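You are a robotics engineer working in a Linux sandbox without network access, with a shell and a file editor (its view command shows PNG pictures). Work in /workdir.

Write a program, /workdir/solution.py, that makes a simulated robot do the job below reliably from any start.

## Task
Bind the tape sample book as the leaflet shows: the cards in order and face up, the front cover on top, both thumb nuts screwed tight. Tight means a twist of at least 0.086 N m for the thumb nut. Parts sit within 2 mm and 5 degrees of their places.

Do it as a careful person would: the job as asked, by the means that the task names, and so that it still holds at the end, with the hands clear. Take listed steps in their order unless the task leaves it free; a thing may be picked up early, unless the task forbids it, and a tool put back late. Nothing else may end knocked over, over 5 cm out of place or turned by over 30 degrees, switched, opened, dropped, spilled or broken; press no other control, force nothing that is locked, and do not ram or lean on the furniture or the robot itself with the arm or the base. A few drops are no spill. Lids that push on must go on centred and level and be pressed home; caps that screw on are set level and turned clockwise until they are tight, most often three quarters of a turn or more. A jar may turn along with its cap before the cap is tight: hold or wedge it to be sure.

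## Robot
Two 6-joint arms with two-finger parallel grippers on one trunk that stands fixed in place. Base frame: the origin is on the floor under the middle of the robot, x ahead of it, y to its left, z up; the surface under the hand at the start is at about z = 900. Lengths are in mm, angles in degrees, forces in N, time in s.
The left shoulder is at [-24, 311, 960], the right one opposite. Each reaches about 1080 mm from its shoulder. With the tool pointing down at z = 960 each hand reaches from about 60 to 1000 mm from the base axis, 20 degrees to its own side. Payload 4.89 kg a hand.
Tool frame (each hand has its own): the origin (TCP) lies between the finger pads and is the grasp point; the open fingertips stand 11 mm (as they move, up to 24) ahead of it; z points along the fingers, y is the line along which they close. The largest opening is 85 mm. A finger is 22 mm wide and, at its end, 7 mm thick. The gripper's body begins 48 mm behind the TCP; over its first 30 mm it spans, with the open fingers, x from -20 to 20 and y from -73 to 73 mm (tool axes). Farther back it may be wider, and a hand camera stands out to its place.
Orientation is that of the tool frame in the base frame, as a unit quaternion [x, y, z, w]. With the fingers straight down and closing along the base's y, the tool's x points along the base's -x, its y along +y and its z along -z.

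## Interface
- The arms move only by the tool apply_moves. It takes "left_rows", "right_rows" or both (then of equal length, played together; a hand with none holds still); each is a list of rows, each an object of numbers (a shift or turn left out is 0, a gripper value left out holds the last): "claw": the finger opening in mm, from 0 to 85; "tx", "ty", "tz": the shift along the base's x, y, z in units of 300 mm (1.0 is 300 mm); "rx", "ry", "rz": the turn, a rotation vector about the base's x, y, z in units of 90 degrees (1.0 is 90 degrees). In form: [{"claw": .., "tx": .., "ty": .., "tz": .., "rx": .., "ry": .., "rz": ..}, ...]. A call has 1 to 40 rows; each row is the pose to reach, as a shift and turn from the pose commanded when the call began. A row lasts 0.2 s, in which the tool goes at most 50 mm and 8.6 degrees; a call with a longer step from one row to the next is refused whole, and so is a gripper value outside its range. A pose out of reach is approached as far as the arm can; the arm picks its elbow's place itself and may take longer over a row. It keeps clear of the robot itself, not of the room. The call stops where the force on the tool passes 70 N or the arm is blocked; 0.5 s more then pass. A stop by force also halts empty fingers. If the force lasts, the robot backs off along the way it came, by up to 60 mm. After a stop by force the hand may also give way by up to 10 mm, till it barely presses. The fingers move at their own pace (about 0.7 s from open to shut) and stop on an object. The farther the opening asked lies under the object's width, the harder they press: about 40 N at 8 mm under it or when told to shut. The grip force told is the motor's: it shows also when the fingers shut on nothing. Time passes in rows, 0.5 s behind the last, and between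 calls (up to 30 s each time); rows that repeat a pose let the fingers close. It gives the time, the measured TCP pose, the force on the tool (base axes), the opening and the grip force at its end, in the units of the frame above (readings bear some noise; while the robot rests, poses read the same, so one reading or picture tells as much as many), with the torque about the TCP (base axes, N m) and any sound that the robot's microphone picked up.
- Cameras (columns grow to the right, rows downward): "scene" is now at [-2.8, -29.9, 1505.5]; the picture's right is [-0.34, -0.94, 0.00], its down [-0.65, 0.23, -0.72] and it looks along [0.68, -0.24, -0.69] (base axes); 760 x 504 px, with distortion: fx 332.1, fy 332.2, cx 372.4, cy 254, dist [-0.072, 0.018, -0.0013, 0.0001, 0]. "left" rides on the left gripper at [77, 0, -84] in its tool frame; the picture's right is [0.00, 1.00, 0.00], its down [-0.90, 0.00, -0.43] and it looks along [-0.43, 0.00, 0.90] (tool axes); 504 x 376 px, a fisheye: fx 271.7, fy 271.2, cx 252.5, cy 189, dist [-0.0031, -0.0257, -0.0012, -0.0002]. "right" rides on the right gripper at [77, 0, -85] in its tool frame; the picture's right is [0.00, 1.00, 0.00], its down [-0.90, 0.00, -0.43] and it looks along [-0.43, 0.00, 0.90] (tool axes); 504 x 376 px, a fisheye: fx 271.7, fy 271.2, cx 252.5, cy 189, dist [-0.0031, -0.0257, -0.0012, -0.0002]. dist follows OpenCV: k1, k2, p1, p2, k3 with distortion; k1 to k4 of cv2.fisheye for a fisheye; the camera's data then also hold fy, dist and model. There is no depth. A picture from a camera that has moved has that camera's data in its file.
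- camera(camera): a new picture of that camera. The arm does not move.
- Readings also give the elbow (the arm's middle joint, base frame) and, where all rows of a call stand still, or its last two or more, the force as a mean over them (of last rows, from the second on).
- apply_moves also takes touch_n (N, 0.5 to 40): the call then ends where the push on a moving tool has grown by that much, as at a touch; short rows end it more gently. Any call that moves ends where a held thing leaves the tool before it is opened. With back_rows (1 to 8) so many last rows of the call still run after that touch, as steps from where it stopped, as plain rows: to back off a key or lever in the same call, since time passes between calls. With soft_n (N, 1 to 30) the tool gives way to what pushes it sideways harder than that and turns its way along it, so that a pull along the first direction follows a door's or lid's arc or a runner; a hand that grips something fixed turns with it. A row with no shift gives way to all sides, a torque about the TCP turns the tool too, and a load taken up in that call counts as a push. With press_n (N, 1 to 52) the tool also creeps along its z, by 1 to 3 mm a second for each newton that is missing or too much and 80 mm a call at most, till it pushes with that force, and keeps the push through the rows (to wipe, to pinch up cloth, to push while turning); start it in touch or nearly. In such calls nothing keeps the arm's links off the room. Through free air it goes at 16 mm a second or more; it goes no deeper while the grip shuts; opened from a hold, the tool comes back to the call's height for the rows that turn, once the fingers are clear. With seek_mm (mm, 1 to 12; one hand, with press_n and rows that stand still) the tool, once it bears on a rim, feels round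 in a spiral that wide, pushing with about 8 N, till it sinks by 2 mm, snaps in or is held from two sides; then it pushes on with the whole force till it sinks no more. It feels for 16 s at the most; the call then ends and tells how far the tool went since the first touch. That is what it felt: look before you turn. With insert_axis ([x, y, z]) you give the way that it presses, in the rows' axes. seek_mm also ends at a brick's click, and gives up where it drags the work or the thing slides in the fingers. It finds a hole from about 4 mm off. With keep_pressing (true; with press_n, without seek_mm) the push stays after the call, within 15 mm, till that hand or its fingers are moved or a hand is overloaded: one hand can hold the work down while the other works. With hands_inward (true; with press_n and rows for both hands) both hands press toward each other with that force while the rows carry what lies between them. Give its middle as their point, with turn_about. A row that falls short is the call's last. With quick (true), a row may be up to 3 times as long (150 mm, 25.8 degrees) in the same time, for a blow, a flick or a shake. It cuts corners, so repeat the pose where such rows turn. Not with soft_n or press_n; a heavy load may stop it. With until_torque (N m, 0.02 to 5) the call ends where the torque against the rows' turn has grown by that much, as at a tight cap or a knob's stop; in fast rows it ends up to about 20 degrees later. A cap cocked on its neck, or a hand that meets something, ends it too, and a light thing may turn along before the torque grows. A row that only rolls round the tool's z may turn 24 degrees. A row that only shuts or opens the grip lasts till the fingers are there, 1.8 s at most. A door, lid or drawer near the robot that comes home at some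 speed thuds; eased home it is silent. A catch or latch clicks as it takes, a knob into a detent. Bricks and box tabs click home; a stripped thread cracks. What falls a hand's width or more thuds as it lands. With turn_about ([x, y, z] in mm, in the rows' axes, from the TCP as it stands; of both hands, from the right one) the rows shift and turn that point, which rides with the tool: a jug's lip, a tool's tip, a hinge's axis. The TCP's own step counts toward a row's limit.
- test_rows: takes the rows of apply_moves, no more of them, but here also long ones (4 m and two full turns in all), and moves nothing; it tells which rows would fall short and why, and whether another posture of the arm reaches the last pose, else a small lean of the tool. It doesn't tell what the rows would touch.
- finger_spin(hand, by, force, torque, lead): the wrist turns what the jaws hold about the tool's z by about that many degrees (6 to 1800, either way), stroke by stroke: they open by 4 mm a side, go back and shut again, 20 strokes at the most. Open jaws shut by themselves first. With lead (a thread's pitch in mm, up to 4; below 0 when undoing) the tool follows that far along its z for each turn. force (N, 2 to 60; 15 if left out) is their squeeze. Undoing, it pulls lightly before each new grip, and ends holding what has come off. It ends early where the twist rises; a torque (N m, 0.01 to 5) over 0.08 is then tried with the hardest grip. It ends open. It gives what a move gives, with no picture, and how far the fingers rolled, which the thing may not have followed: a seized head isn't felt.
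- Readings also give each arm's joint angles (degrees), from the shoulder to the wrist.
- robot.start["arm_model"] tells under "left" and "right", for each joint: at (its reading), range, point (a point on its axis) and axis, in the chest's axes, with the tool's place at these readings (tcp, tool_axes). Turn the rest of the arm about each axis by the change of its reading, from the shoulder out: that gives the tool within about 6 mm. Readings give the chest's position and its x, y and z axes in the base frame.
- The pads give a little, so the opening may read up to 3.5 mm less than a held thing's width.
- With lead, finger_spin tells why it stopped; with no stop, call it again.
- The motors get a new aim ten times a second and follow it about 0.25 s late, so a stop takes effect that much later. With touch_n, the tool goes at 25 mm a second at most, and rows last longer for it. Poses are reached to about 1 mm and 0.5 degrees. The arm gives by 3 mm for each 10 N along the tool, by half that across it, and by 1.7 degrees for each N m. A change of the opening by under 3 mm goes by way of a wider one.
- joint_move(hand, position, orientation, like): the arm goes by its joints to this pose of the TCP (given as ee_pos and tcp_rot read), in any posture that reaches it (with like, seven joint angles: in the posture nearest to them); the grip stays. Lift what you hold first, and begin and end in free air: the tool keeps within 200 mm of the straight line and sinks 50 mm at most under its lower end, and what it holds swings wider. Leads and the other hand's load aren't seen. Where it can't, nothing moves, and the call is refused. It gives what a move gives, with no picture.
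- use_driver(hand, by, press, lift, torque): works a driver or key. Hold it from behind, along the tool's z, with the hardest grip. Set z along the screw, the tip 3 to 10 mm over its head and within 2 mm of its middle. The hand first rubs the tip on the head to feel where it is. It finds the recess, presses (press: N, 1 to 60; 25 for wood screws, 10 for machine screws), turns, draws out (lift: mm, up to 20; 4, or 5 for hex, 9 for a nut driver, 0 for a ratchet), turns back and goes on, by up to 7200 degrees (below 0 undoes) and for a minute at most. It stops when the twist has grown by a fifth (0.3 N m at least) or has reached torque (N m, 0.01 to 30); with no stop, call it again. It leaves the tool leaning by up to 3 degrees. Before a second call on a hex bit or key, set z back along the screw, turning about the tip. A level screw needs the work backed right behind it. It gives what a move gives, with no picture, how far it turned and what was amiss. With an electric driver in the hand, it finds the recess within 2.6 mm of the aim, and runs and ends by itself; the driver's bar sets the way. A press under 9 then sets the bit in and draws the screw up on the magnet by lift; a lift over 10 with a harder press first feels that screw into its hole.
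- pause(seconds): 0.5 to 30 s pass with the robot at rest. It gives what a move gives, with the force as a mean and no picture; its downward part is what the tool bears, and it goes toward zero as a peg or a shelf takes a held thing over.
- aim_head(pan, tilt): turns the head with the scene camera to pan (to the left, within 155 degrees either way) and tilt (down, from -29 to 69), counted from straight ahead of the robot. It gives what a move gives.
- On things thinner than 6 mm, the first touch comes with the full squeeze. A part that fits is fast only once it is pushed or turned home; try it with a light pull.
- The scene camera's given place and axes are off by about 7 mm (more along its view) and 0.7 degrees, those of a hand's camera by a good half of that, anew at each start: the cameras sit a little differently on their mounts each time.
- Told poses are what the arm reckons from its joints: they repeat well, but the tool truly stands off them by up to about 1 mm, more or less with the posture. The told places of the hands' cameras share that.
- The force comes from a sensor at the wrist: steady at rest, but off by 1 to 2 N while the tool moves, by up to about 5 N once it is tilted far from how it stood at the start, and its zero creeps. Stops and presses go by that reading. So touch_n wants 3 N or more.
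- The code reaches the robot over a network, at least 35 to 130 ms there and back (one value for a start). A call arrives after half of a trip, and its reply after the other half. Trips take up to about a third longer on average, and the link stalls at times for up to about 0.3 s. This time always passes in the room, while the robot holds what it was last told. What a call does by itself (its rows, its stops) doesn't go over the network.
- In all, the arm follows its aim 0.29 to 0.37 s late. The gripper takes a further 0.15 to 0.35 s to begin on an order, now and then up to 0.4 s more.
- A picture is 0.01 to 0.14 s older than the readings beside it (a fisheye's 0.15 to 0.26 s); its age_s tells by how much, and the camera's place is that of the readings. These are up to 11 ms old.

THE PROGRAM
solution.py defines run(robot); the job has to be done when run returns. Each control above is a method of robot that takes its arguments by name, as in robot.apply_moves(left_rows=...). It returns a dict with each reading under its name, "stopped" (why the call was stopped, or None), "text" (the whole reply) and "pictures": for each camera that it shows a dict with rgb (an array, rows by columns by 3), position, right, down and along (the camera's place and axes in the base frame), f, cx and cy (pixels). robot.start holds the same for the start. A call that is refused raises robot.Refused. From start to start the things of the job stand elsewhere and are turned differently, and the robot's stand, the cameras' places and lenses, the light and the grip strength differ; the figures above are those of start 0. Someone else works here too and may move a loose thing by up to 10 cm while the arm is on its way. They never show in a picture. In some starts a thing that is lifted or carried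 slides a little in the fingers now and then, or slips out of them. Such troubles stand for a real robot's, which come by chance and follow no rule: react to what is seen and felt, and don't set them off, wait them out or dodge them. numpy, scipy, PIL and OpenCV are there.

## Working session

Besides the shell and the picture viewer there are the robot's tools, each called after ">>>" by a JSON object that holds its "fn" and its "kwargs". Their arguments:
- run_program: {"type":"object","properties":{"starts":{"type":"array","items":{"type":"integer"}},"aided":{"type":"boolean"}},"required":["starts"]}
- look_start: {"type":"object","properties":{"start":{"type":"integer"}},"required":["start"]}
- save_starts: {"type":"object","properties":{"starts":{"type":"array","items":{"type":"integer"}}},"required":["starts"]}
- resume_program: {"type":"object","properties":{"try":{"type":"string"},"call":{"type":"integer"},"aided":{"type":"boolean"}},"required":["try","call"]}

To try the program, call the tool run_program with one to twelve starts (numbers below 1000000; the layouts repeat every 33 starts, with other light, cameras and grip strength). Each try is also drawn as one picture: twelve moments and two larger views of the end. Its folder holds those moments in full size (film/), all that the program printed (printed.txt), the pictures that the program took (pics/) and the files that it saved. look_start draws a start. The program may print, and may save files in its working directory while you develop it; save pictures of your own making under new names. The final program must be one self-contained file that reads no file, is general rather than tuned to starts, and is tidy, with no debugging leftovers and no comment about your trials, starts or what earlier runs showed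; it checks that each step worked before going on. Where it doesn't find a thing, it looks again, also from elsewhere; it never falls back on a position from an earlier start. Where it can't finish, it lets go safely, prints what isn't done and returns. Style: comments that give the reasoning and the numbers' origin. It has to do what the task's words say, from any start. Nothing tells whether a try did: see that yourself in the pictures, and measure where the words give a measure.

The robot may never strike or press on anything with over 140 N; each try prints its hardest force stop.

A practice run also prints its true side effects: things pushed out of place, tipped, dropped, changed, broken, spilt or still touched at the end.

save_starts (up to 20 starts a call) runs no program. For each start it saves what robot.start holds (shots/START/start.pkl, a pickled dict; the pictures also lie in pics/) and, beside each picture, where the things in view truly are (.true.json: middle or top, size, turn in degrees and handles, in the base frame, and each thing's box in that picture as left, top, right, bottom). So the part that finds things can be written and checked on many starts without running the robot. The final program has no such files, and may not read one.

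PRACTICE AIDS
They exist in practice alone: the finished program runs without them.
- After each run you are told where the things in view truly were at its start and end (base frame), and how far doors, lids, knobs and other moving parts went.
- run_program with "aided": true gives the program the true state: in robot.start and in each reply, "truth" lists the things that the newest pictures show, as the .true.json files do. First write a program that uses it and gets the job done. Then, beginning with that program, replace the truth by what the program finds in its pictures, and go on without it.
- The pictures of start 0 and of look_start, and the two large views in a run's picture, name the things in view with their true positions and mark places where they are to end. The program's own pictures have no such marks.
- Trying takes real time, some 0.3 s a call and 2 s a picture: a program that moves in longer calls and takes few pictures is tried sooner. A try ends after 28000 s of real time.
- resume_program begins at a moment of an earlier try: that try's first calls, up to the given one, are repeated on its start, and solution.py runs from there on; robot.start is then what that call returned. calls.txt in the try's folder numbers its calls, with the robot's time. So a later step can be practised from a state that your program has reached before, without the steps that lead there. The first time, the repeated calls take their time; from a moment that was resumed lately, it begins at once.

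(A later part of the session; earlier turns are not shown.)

View /workdir/pics/m.png

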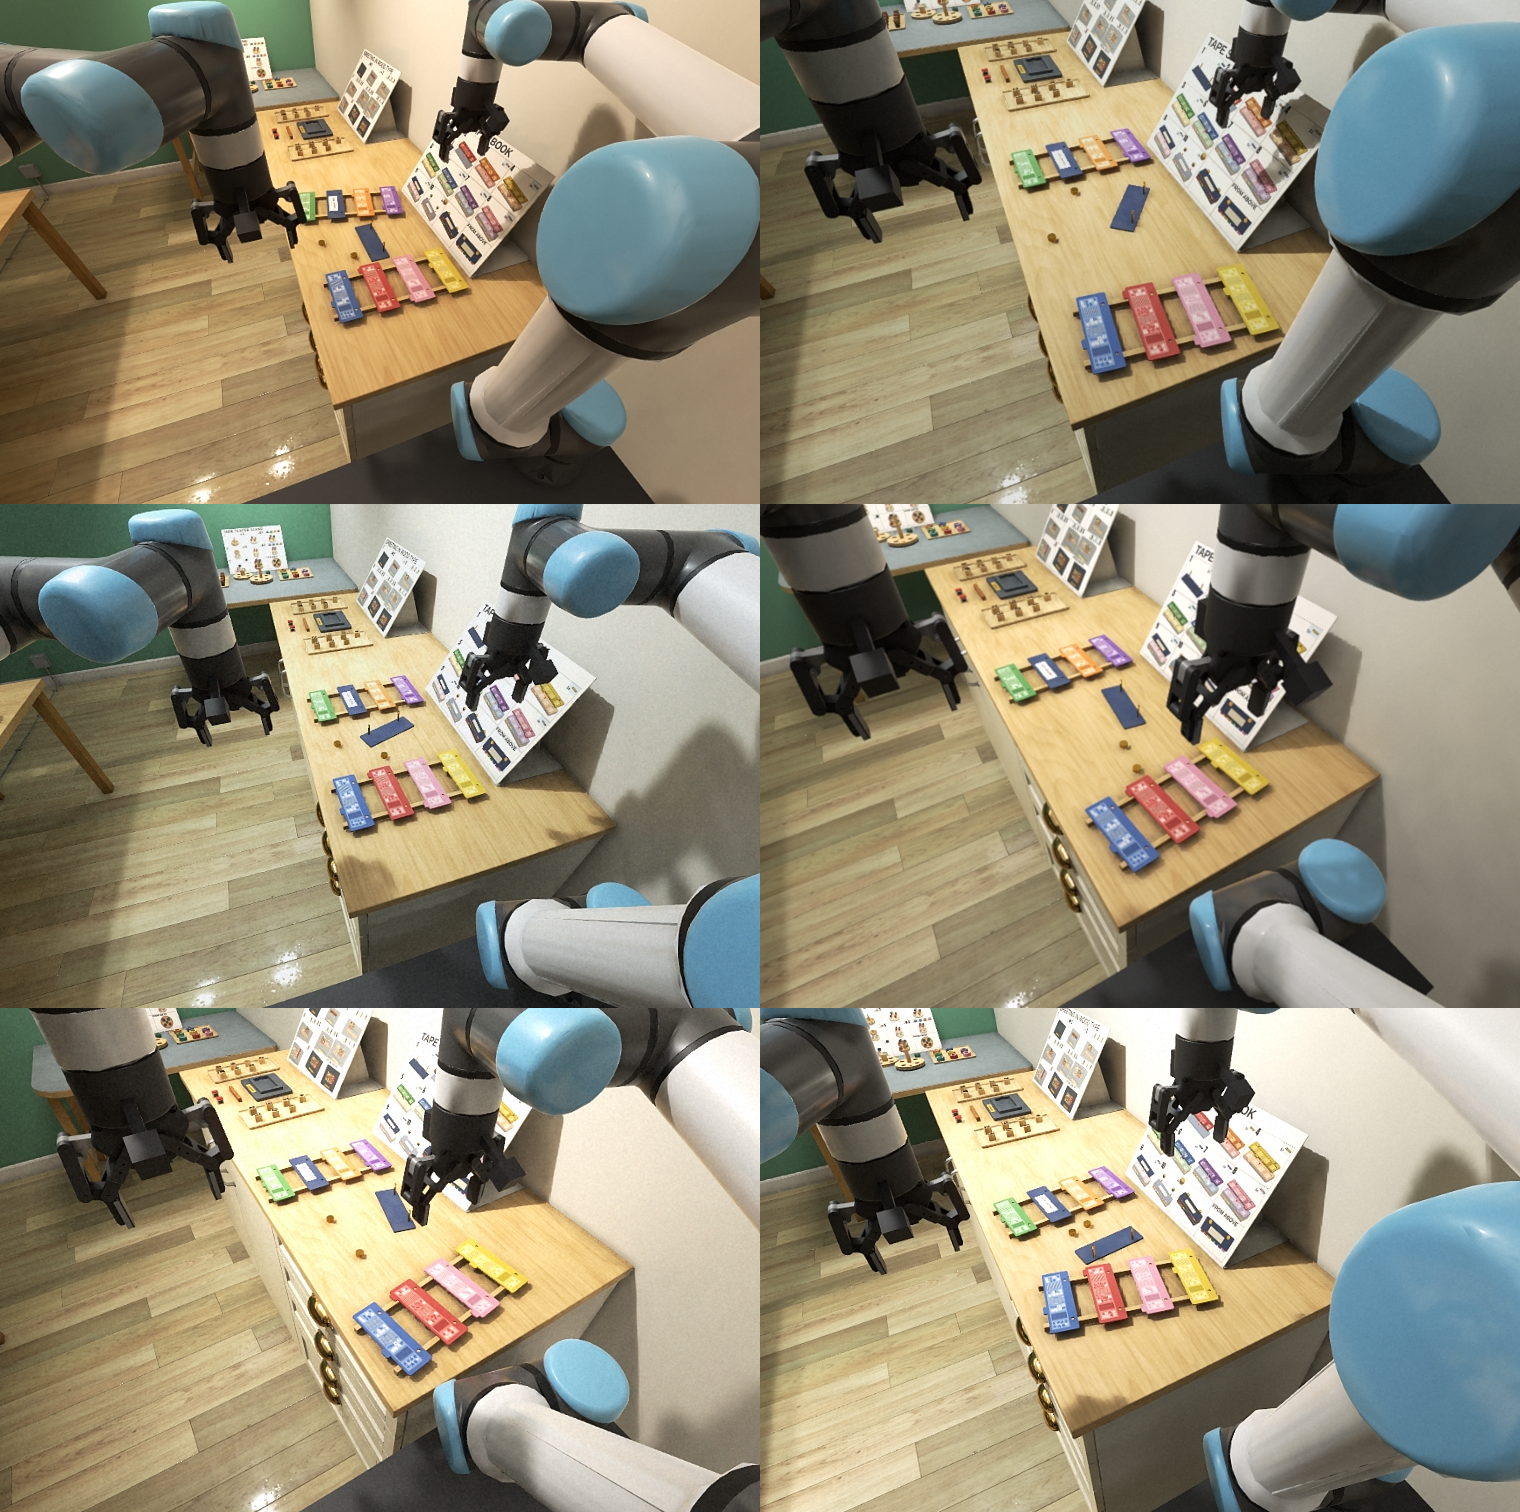

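View /workdir/pics/m2.png

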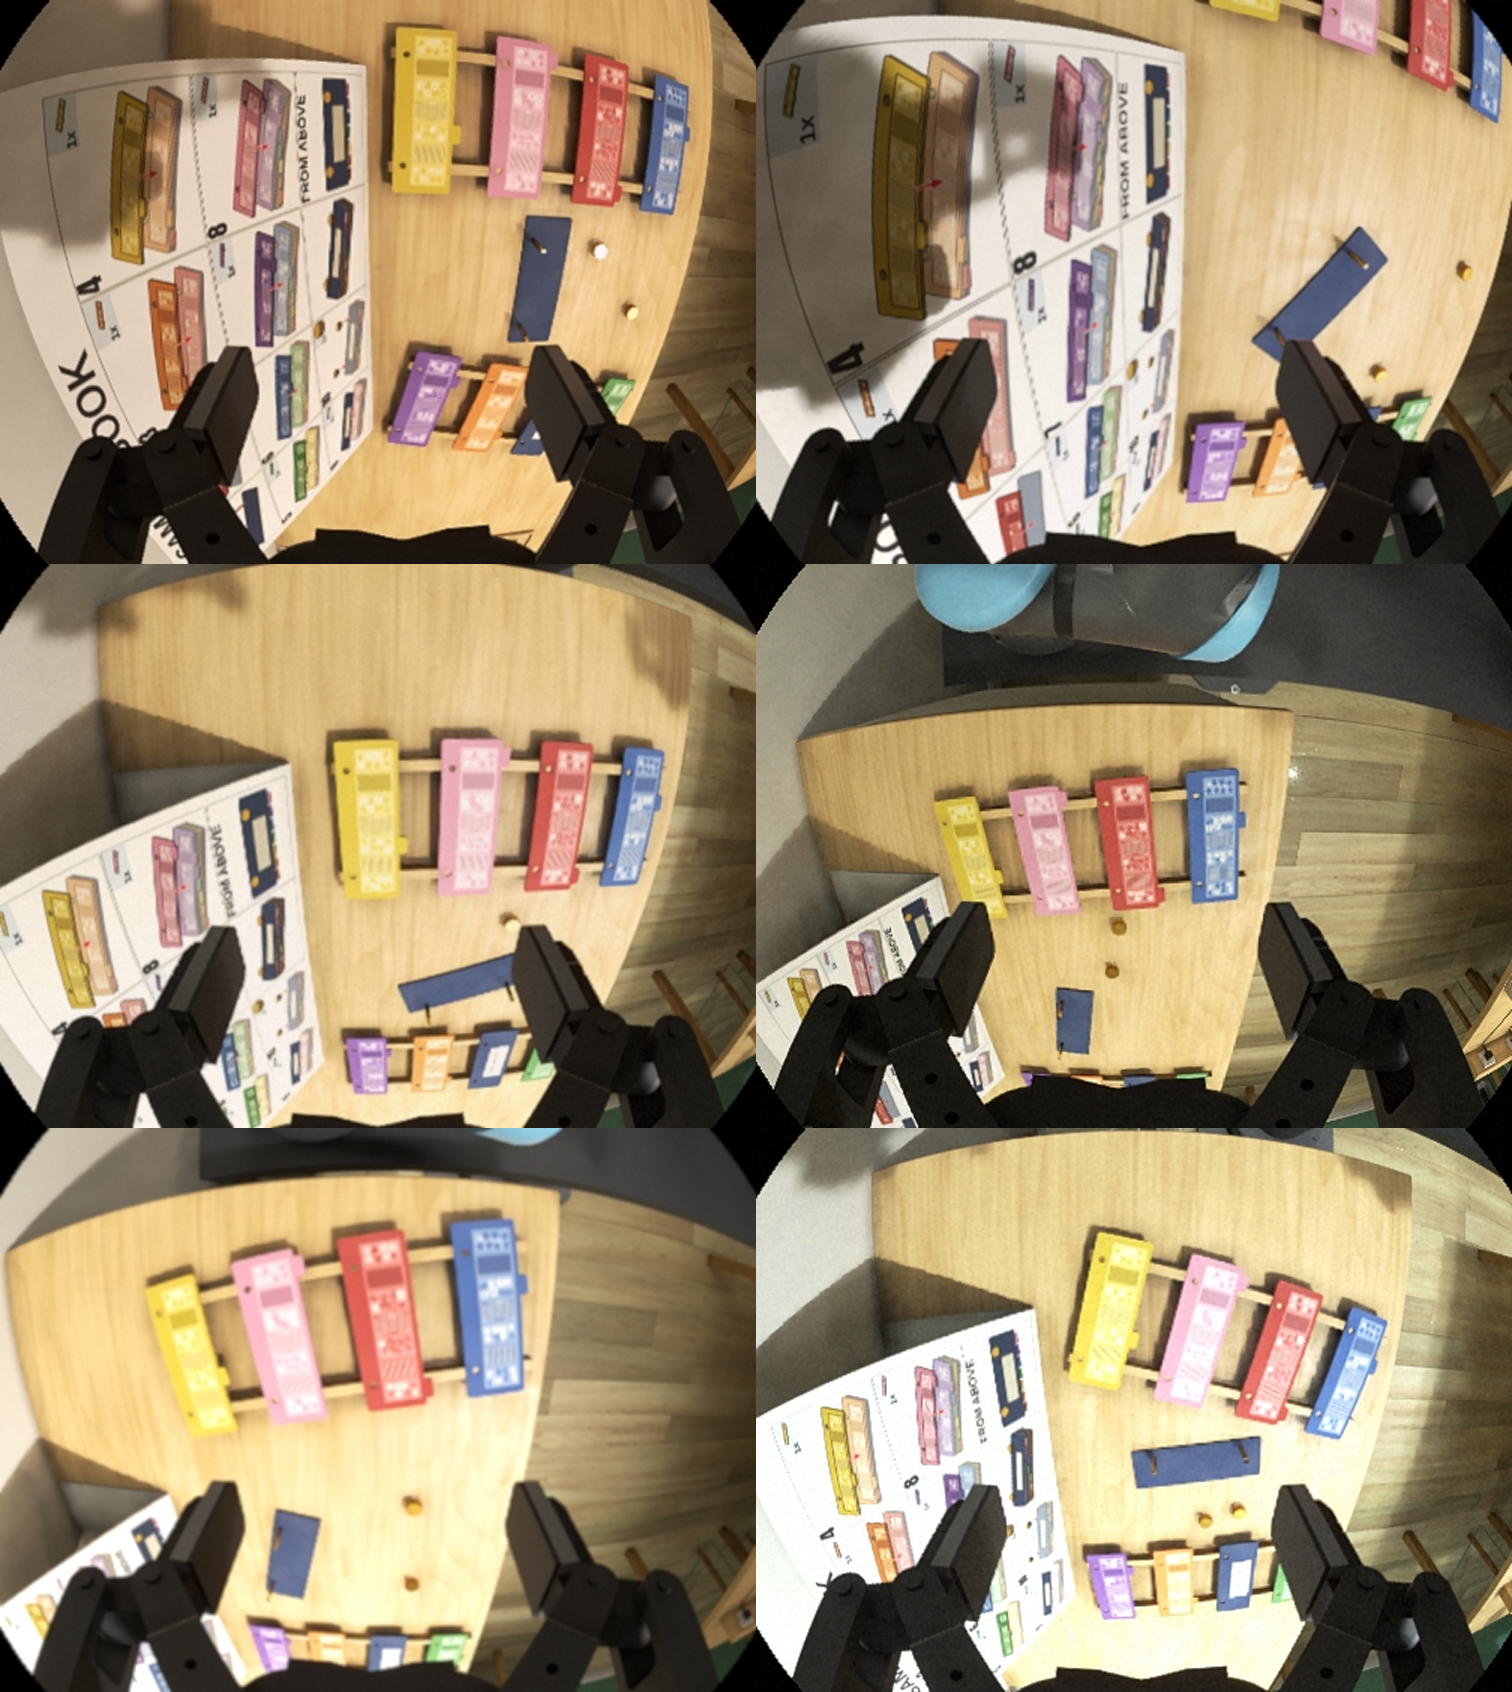

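```bash
mkdir -p /workdir/dev; cd /workdir; cat > dev/base.py <<'E'
import numpy as np, cv2, pickle, os, sys
from scipy.spatial.transform import Rotation as Rot
def Rz(d): return Rot.from_euler('z',d,degrees=True).as_matrix()
def Rx(d): return Rot.from_euler('x',d,degrees=True).as_matrix()
def Ry(d): return Rot.from_euler('y',d,degrees=True).as_matrix()
DOWN=np.diag([-1.,1,-1])
class Arm:
    def __init__(s,robot,hand):
        s.r=robot;s.h=hand;s.last=robot.start
        s.p=np.array(robot.start[hand+'_ee_pos'],float);s.R=Rot.from_quat(robot.start[hand+'_tcp_rot']).as_matrix()
    def rows(s,p,R,claw=None,step=45,turn=8,hold=0):
        d=np.array(p,float)-s.p; rv=Rot.from_matrix(R@s.R.T).as_rotvec(degrees=True)
        n=int(max(1,np.ceil(np.linalg.norm(d)/step),np.ceil(np.linalg.norm(rv)/turn)))
        out=[]
        for i in list(range(1,n+1))+[n]*hold:
            t=d*i/n/300;r=rv*i/n/90
            row=dict(tx=t[0],ty=t[1],tz=t[2],rx=r[0],ry=r[1],rz=r[2])
            if claw is not None: row['claw']=claw
            out.append({k:float(v) for k,v in row.items()})
        return out
    def go(s,p=None,R=None,claw=None,step=45,turn=8,hold=0,**kw):
        p=s.p if p is None else p; R=s.R if R is None else R
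        rows=s.rows(p,R,claw,step,turn,hold)
        o=s.r.apply_moves(**{s.h+'_rows':rows},**kw); s.last=o
        s.p=np.array(p,float);s.R=R
        if o['stopped'] or kw: s.sync()
        return o
    def sync(s):
        s.p=np.array(s.last[s.h+'_ee_pos'],float);s.R=Rot.from_quat(s.last[s.h+'_tcp_rot']).as_matrix()
    def say(s,tag=''):
        o=s.last;h=s.h
        print(tag,'t',o['time_s'],'p',o[h+'_ee_pos'],'cmd',s.p.round(1),'F',o[h+'_ft_force'],'M',o[h+'_moment'],'w',o[h+'_grip_width'],o[h+'_finger_force'],'stop',o['stopped'])
E
cat > dev/exp1.py <<'E'
def run(robot):
    print(os.getcwd(), os.listdir('.'), os.path.exists('/workdir/dev'))
    T={t['name']:t for t in robot.start['truth']} if isinstance(robot.start['truth'],list) else robot.start['truth']
    print(T)
    a=Arm(robot,'right')
    def shot(n):
        o=robot.camera(camera='right'); print(n,list(o.keys()),o['text'][:600]); pickle.dump(o,open(n+'.pkl','wb'))
    o=a.go([640,-300,1200],Rz(-90)@DOWN); a.say(); print(o['text'], o.keys(), o['pictures'].keys())
    R=Rx(-28)@Rz(-90)@DOWN
    for i,(x,y,z) in enumerate([(640,-400,1130),(740,-500,1130),(540,-500,1130),(540,-420,1020),(740,-420,1020)]):
        a.go([x,y,z],R,hold=1);a.say();shot(f'leaf{i}')
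    a.go([640,-300,1100],Rz(-90)@DOWN)
    a.go([640,-270,1050],DOWN,hold=1); shot('b0')
    a.go([640,-270,965],DOWN,hold=1); shot('b1')
    a.go([640,-270,965],Rz(90)@DOWN,hold=1); shot('b2')
    a.go([598,-206,965],DOWN,hold=1); shot('n0')
    a.go([598,-206,930],DOWN,hold=1); shot('n1')
    a.go([598,-206,1000],DOWN,hold=1)
    a.go([472,-224,1000],DOWN,hold=1); shot('c0')
    a.go([472,-224,945],DOWN,hold=1); shot('c1')
    a.go([472,-224,1000],DOWN,hold=1)
    a.go([831,-219,1000],DOWN,hold=1); shot('f0')
E
cat dev/base.py dev/exp1.py > solution.py
```

```text
(no output)
```

>>> {"fn": "run_program", "kwargs": {"starts": [0], "aided": true}}

```text
start 0: the program ran to its end; ended at 34 s after 30 calls; force stops 0; side effects: none; picture: runs/004_start0/film.png
truly, at the start (base frame, mm): back cover middle [640.0, -270.0, 918.0], turned 180.0 degrees; red swatch card middle [472.0, -224.0, 915.0], turned 179.0 degrees; orange swatch card middle [813.0, -302.0, 915.0], turned 168.0 degrees; yellow swatch card middle [468.0, -400.0, 915.0], turned 179.0 degrees; green swatch card middle [850.0, -130.0, 915.0], turned 168.0 degrees; blue swatch card middle [474.0, -136.0, 915.0], turned 179.0 degrees; purple swatch card middle [794.0, -388.0, 915.0], turned 168.0 degrees; pink swatch card middle [470.0, -312.0, 915.0], turned 179.0 degrees; front cover middle [831.0, -219.0, 916.0], turned 168.0 degrees; thumb nut middle [598.0, -206.0, 906.0], turned 157.0 degrees; thumb nut middle [676.0, -137.0, 906.0], turned 100.0 degrees; sample book leaflet middle [638.0, -548.0, 1033.0], turned -180.0 degrees; card rest middle [471.0, -269.0, 907.0], turned 179.0 degrees; card rest middle [822.0, -259.0, 907.0], turned 168.0 degrees; top drawer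 middle [550.0, -275.0, 779.0], slid to 0.0 (shut 0.0, open 475.0)
truly, at the end (base frame, mm): back cover middle [640.0, -270.0, 918.0], turned 180.0 degrees; red swatch card middle [472.0, -224.0, 915.0], turned 179.0 degrees; orange swatch card middle [813.0, -302.0, 915.0], turned 168.0 degrees; yellow swatch card middle [468.0, -400.0, 915.0], turned 179.0 degrees; green swatch card middle [850.0, -130.0, 915.0], turned 168.0 degrees; blue swatch card middle [474.0, -136.0, 915.0], turned 179.0 degrees; purple swatch card middle [794.0, -388.0, 915.0], turned 168.0 degrees; pink swatch card middle [470.0, -312.0, 915.0], turned 179.0 degrees; front cover middle [831.0, -219.0, 916.0], turned 168.0 degrees; thumb nut middle [598.0, -206.0, 906.0], turned 157.0 degrees; thumb nut middle [676.0, -137.0, 906.0], turned 100.0 degrees; card rest middle [822.0, -259.0, 907.0], turned 168.0 degrees; top drawer middle [550.0, -275.0, 779.0], slid to 0.0 (shut 0.0, open 475.0); sample book leaflet middle [638.0, -548.0, 1033.0], turned -180.0 degrees; card rest middle [471.0, -269.0, 907.0], turned 179.0 degrees; letter o block middle [1209.0, -237.0, 916.0], turned 174.0 degrees
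truly, parts that move: top drawer slides from 0 (shut) to 475 (open) mm: 0 at the start, 0 to 0 on the way, 0 at the end; second drawer slides from 0 (shut) to 475 (open) mm: 0 at the start, 0 to 0 on the way, 0 at the end
, 0.01, -0.02]
left_grip_width: 85.3
left_finger_force: 0.0
left_joint angles: [37.5, 3.6, 0.0, 80.5, 84.0, 90.0, 37.5]
left_elbow: [77.0, 397.9, 1384.0]
right_ee_pos: [640.3, -299.8, 1199.9]
right_tcp_rot: [0.707, 0.707, 0.0, -0.003]
right_ft_force: [-0.1, -0.6, -0.3]
right_moment: [0.08, 0.0, 0.0]
right_grip_width: 85.3
right_finger_force: 0.1
right_joint angles: [-1.4, 12.5, 0.0, 67.7, 80.0, 89.8, 88.6]
right_elbow: [151.8, -414.9, 1374.9]
right joints allow a turn about the tool's z of: [80.0, -260.0]
chest position: [-0.1, -0.1, 960.0]
chest axes: [[1.0, 0.0001, 0.0], [-0.0001, 1.0, 0.0001], [0.0, -0.0001, 1.0]]
head pan, tilt: [-19.8, 43.6] dict_keys(['stopped', 'text', 'time_s', 'left_ee_pos', 'left_tcp_rot', 'left_ft_force', 'left_moment', 'left_grip_width', 'left_finger_force', 'left_joint angles', 'left_elbow', 'right_ee_pos', 'right_tcp_rot', 'right_ft_force', 'right_moment', 'right_grip_width', 'right_finger_force', 'right_joint angles', 'right_elbow', "right joints allow a turn about the tool's z of", 'chest position', 'chest axes', 'head pan, tilt', 'truth', 'pictures']) dict_keys([])
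 t 4.7 p [639.9, -399.8, 1129.8] cmd [ 640. -400. 1130.] F [-0.1, 0.2, -0.4] M [-0.04, 0.02, 0.01] w 85.3 0.0 stop None
leaf0 ['stopped', 'text', 'taken', 'truth', 'pictures'] taken
 t 6.5 p [740.3, -499.9, 1129.7] cmd [ 740. -500. 1130.] F [0.0, -0.5, -0.3] M [0.04, 0.05, 0.02] w 85.3 0.0 stop None
leaf1 ['stopped', 'text', 'taken', 'truth', 'pictures'] taken
 t 8.4 p [540.3, -499.7, 1130.0] cmd [ 540. -500. 1130.] F [0.3, -0.4, -0.8] M [-0.01, 0.07, -0.03] w 85.3 0.0 stop None
leaf2 ['stopped', 'text', 'taken', 'truth', 'pictures'] taken
 t 10.1 p [539.9, -420.2, 1020.2] cmd [ 540. -420. 1020.] F [0.1, -0.5, -0.9] M [0.01, 0.05, 0.01] w 85.3 0.0 stop None
leaf3 ['stopped', 'text', 'taken', 'truth', 'pictures'] taken
 t 12.1 p [740.4, -419.9, 1019.5] cmd [ 740. -420. 1020.] F [0.0, -0.2, -1.0] M [-0.04, 0.03, -0.01] w 85.3 0.0 stop None
leaf4 ['stopped', 'text', 'taken', 'truth', 'pictures'] taken
b0 ['stopped', 'text', 'taken', 'truth', 'pictures'] taken
b1 ['stopped', 'text', 'taken', 'truth', 'pictures'] taken
b2 ['stopped', 'text', 'taken', 'truth', 'pictures'] taken
n0 ['stopped', 'text', 'taken', 'truth', 'pictures'] taken
n1 ['stopped', 'text', 'taken', 'truth', 'pictures'] taken
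c0 ['stopped', 'text', 'taken', 'truth', 'pictures'] taken
c1 ['stopped', 'text', 'taken', 'truth', 'pictures'] taken
f0 ['stopped', 'text', 'taken', 'truth', 'pictures'] taken
```

```bash
cd /workdir/runs/004_start0; ls . pics film; head -c 1500 printed.txt; cat calls.txt | cut -c1-200 | head; python3 -c "
import cv2,numpy as np,pickle
L=lambda n:pickle.load(open(n+'.pkl','rb'))['pictures']['right']['rgb'][:,:,::-1]
up=lambda im,f:cv2.resize(im,None,fx=f,fy=f,interpolation=cv2.INTER_CUBIC)
ims=[up(L(f'leaf{i}')[::-1,::-1],1.6) for i in [0,0,1,2,4,3]]
cv2.imwrite('/workdir/pics/m.png',np.vstack([np.hstack(ims[i:i+2]) for i in (0,2,4)]))
ims=[up(L(n),1.6) for n in ['b1','b2','n0','n1','c1','f0']]
cv2.imwrite('/workdir/pics/m2.png',np.vstack([np.hstack(ims[i:i+2]) for i in (0,2,4)]))
"
```

```text
.:
b0.pkl
b1.pkl
b2.pkl
c0.pkl
c1.pkl
calls.txt
f0.pkl
film
film.png
leaf0.pkl
leaf1.pkl
leaf2.pkl
leaf3.pkl
leaf4.pkl
n0.pkl
n1.pkl
pics
printed.txt
solution.py

film:
00_0s.png
01_6s.png
02_6s.png
03_12s.png
04_12s.png
05_18s.png
06_18s.png
07_25s.png
08_25s.png
09_30s.png
10_30s.png
11_34s.png

pics:
000_left.json
000_left.png
000_right.json
000_right.png
000_scene.json
000_scene.png
003_right.json
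003_right.png
006_right.json
006_right.png
008_right.json
008_right.png
010_right.json
010_right.png
013_right.json
013_right.png
016_right.json
016_right.png
019_right.json
019_right.png
021_right.json
021_right.png
024_right.json
024_right.png
026_right.json
026_right.png
029_right.json
029_right.png
032_right.json
032_right.png
035_right.json
035_right.png
/workdir/runs/004_start0 ['.link', 'solution.py', 'printed.txt', 'pics'] True
{'back cover': {'name': 'back cover', 'centre': [640.0, -270.0, 918.0], 'size': [150.0, 52.0, 37.0], 'yaw': 180.0, 'tilt': 0, 'foot_top_z': [900.0, 937.0]}, 'red swatch card': {'name': 'red swatch card', 'centre': [472.0, -224.0, 915.0], 'size': [150.0, 59.0, 3.0], 'yaw': 179.0, 'tilt': 0, 'foot_top_z': [914.0, 917.0]}, 'orange swatch card': {'name': 'orange swatch card', 'centre': [813.0, -302.0, 915.0], 'size': [150.0, 59.0, 3.0], 'yaw': 168.0, 'tilt': 0, 'foot_top_z': [914.0, 917.0]}, 'yellow swatch card': {'name': 'yellow swatch card', 'centre': [468.0, -400.0, 915.0], 'size': [150.0, 59.0, 3.0], 'yaw': 179.0, 'tilt': 0, 'foot_top_z': [914.0, 917.0]}, 'green swatch card': {'name': 'green swatch card', 'centre': [850.0, -130.0, 915.0], 'size': [150.0, 59.0, 3.0], 'yaw': 168.0, 'tilt': 0, 'foot_top_z': [914.0, 917.0]}, 'blue swatch card': {'name': 'blue swatch card', 'centre': [474.0, -136.0, 915.0], 'size': [150.0, 59.0, 3.0], 'yaw': 179.0, 'tilt': 0, 'foot_top_z': [914.0, 917.0]}, 'purple swatch card': {'name': 'purple swatch card', 'centre': [794.0, -388.0, 915.0], 'size': [150.0, 59.0, 3.0], 'yaw': 168.0, 'tilt': 0, 'foot_top_z': [914.0, 917.0]}, 'pink swatch card': {'name': 'pink swatch card', 'centre': [470.0, -312.0, 915.0], 'size': [150.0, 59.0, 3.0], 'yaw': 179.0, 'tilt': 0, 'foot_top_z': [914.0, 917.0]}, 'front cover': {'name':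 'front cover', 'centre': [831.0, -219.0, 916.0], 'size': [151 3.0 s apply_moves
2 4.7 s apply_moves
3 4.8 s camera
4 6.5 s apply_moves
5 6.5 s camera
6 8.4 s apply_moves
7 8.5 s camera
8 10.1 s apply_moves
9 10.2 s camera
10 12.1 s apply_moves
```

View /workdir/pics/m.png

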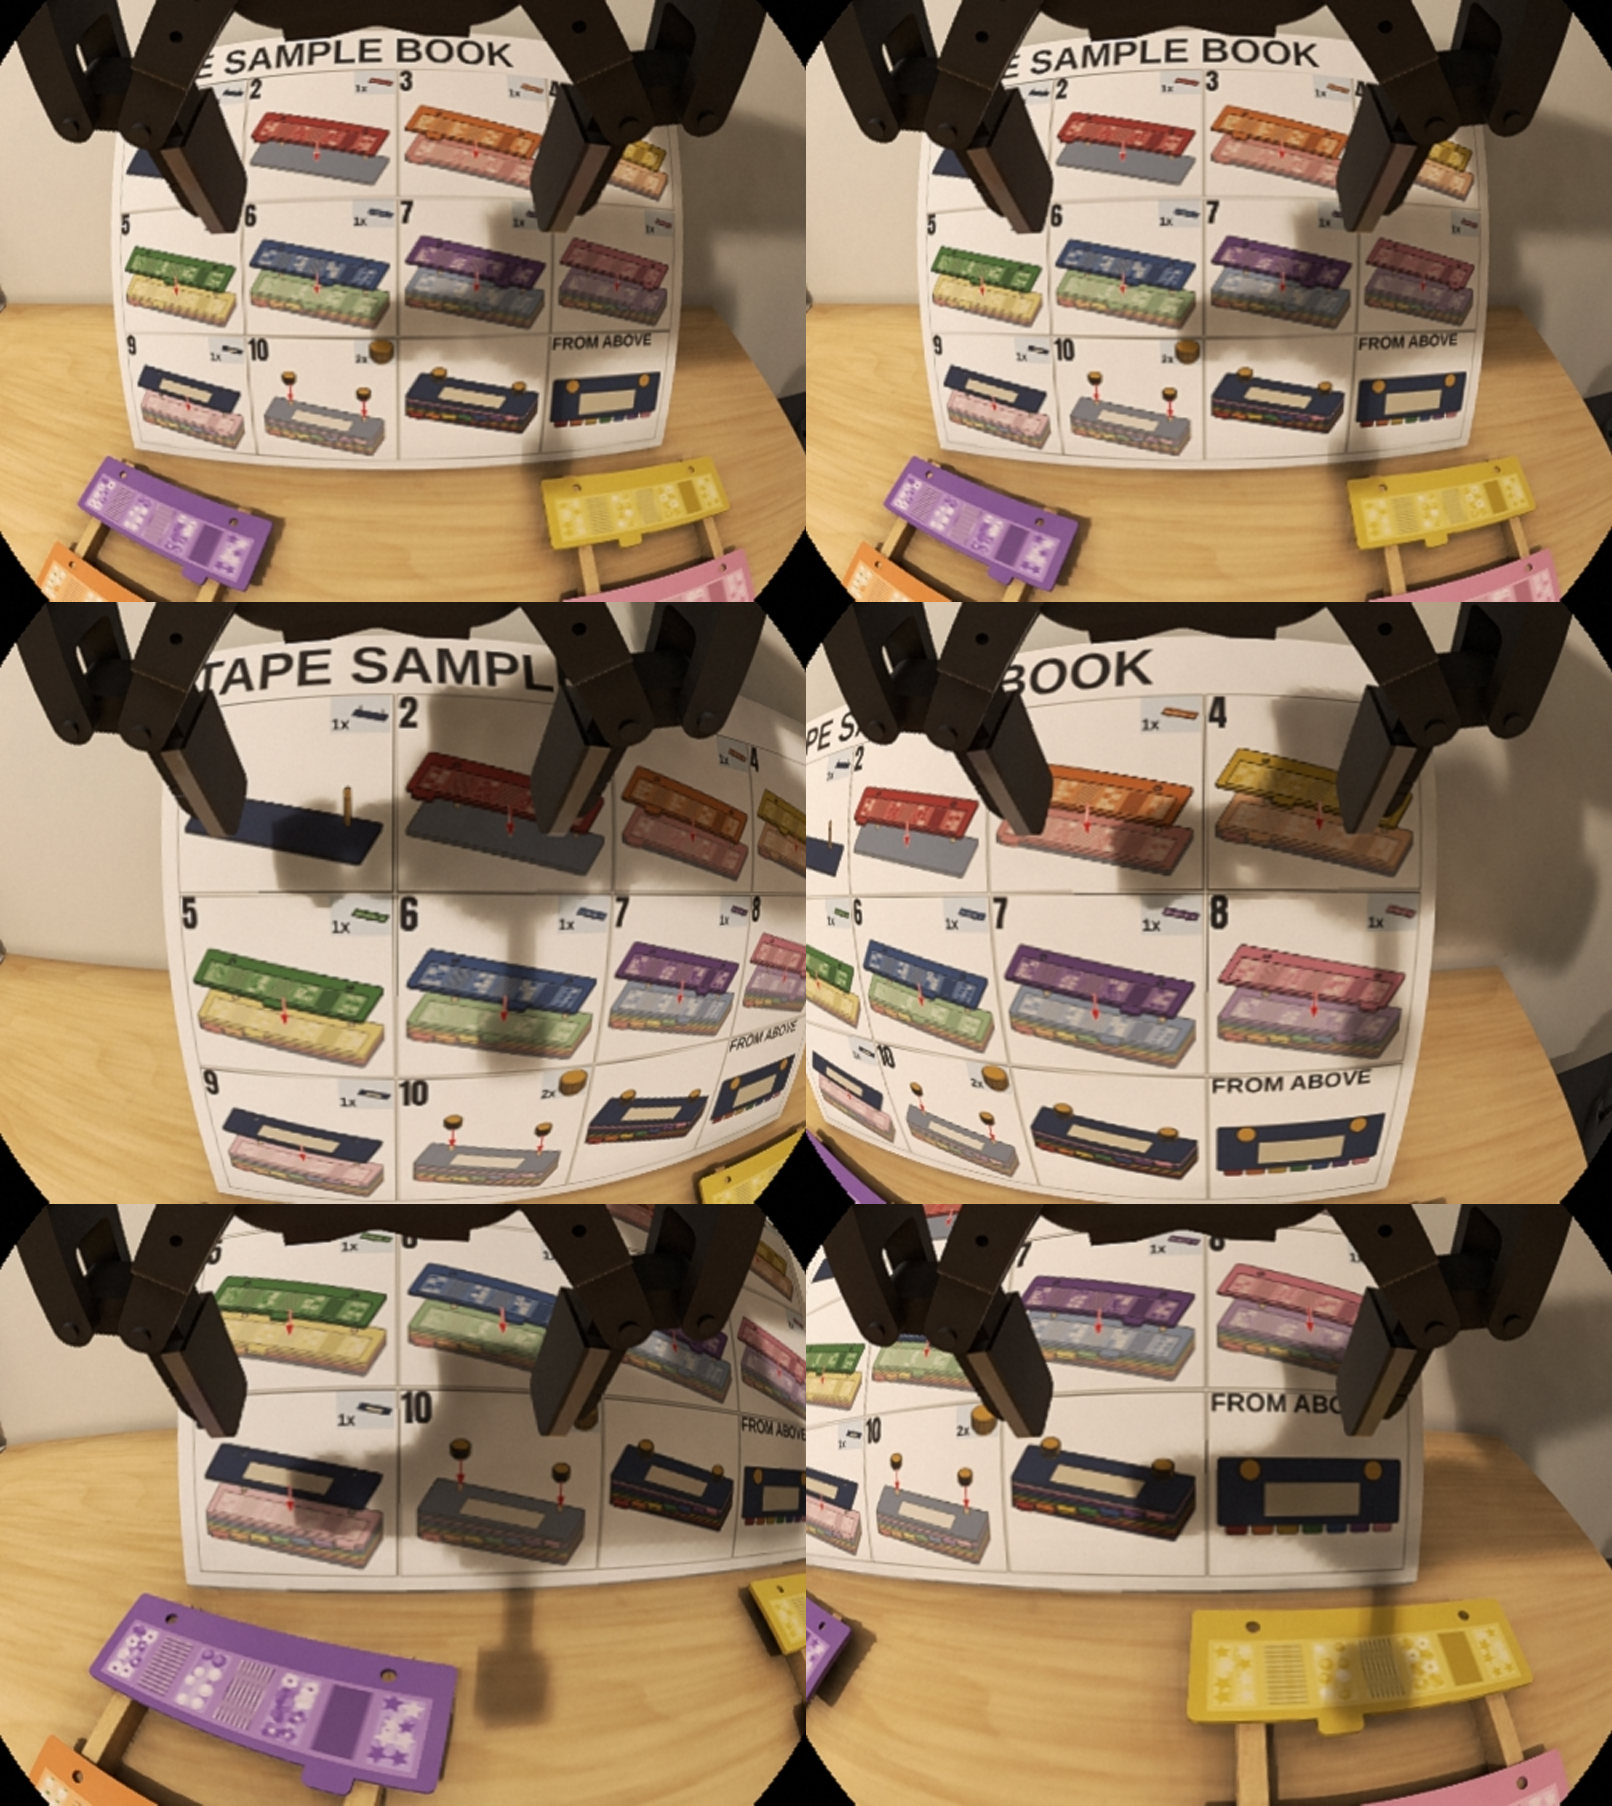

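View /workdir/pics/m2.png

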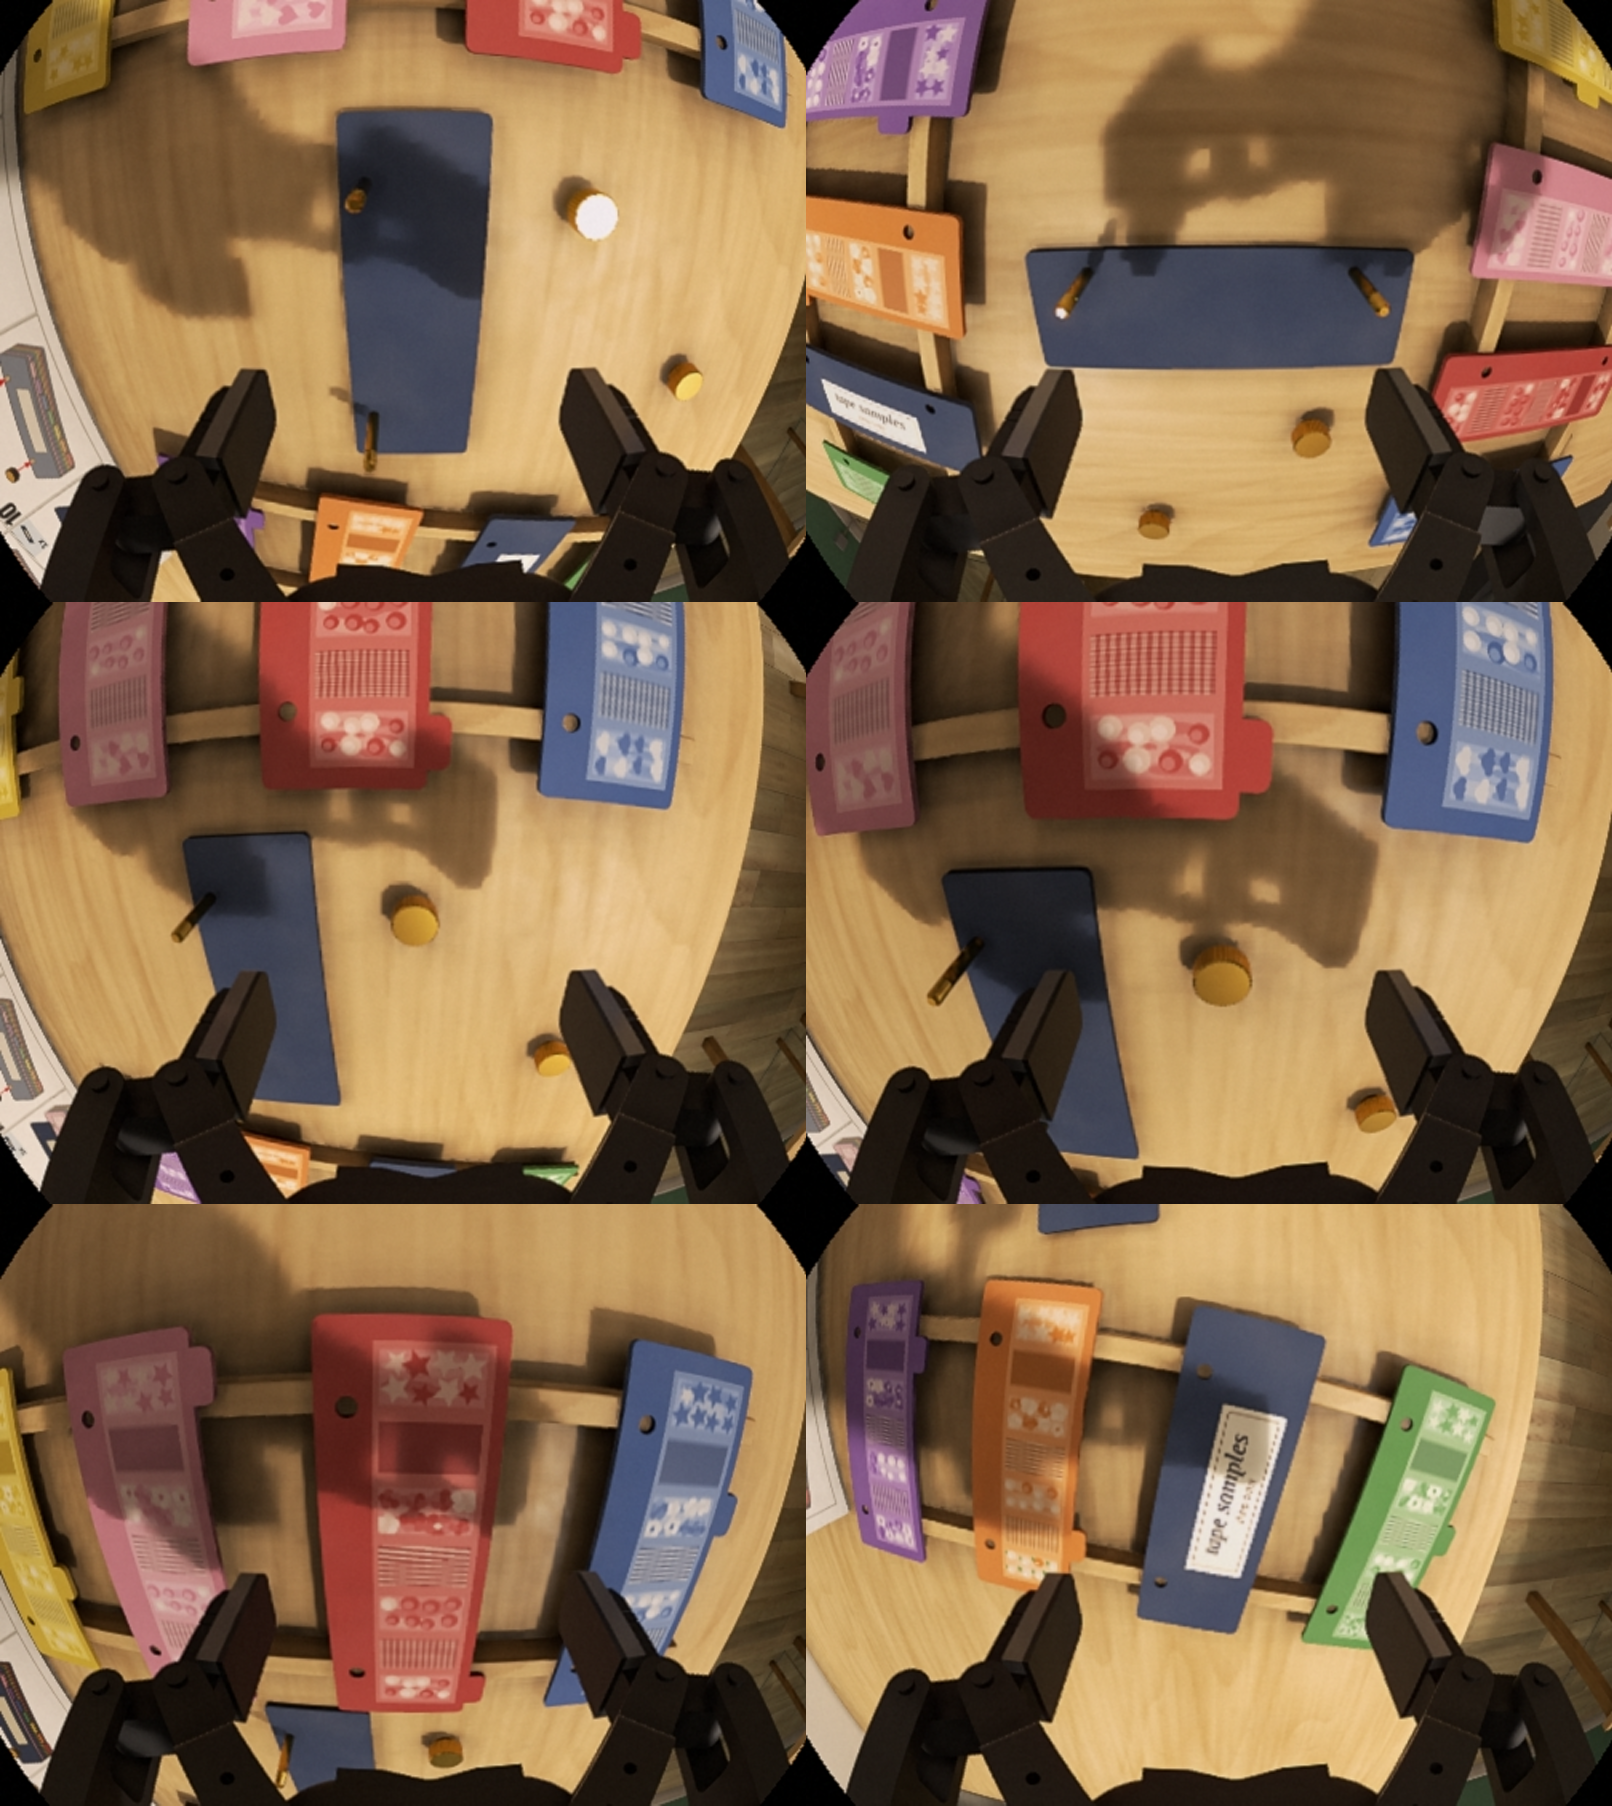

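```bash
cd /workdir; cat > dev/cam.py <<'E'
import numpy as np, cv2, pickle
class View:
    def __init__(s,p):
        s.rgb=p['rgb'];s.pos=np.array(p['position'],float)
        A=np.array([p['right'],p['down'],p['along']],float).T
        u,_,vt=np.linalg.svd(A);s.R=u@vt
        s.f=np.array([p['f'],p['fy']]);s.c=np.array([p['cx'],p['cy']]);s.k=np.array(p['dist']);s.fish=p['model']=='fisheye'
    def project(s,P):
        q=(np.asarray(P,float)-s.pos)@s.R
        r=np.hypot(q[...,0],q[...,1])+1e-9;t=np.arctan2(r,q[...,2]);t2=t*t;k=s.k
        d=t*(1+t2*(k[0]+t2*(k[1]+t2*(k[2]+t2*k[3]))))
        return q[...,:2]*(d/r)[...,None]*s.f+s.c
    def flat(s,c,yaw,w,h,res):
        a=np.radians(yaw);ex=np.array([np.cos(a),np.sin(a),0]);ey=np.array([-np.sin(a),np.cos(a),0])
        X,Y=np.meshgrid(np.arange(-w/2,w/2,res),np.arange(h/2,-h/2,-res))
        uv=s.project(np.array(c)+X[...,None]*ex+Y[...,None]*ey).astype(np.float32)
        return cv2.remap(s.rgb,uv[...,0],uv[...,1],cv2.INTER_CUBIC)
E
python3 -c "
import sys;sys.path.insert(0,'dev')
from cam import *
L=lambda n:View(pickle.load(open('runs/004_start0/'+n+'.pkl','rb'))['pictures']['right'])
ims=[L('c1').flat([472,-224,917],179,170,80,0.2),L('f0').flat([831,-219,918],168,170,80,0.2),L('b1').flat([640,-270,904],180,170,80,0.2),L('b2').flat([640,-270,904],180,170,80,0.2)]
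im=np.vstack([np.hstack(ims[:2]),np.hstack(ims[2:])])
cv2.imwrite('pics/m.png',im[:,:,::-1])
def crop(n,P,r=22):
    v=L(n);u=v.project(np.array(P,float)).round().astype(int)
    return cv2.resize(v.rgb[u[1]-r:u[1]+r,u[0]-r:u[0]+r],(400,400),interpolation=cv2.INTER_CUBIC)
ims=[crop('n1',[588,-287,922],28),crop('b1',[588,-287,922]),crop('b2',[588,-287,922]),crop('n1',[598,-206,906],28)]
cv2.imwrite('pics/m2.png',np.hstack(ims)[:,:,::-1])
"
```

```text
(no output)
```

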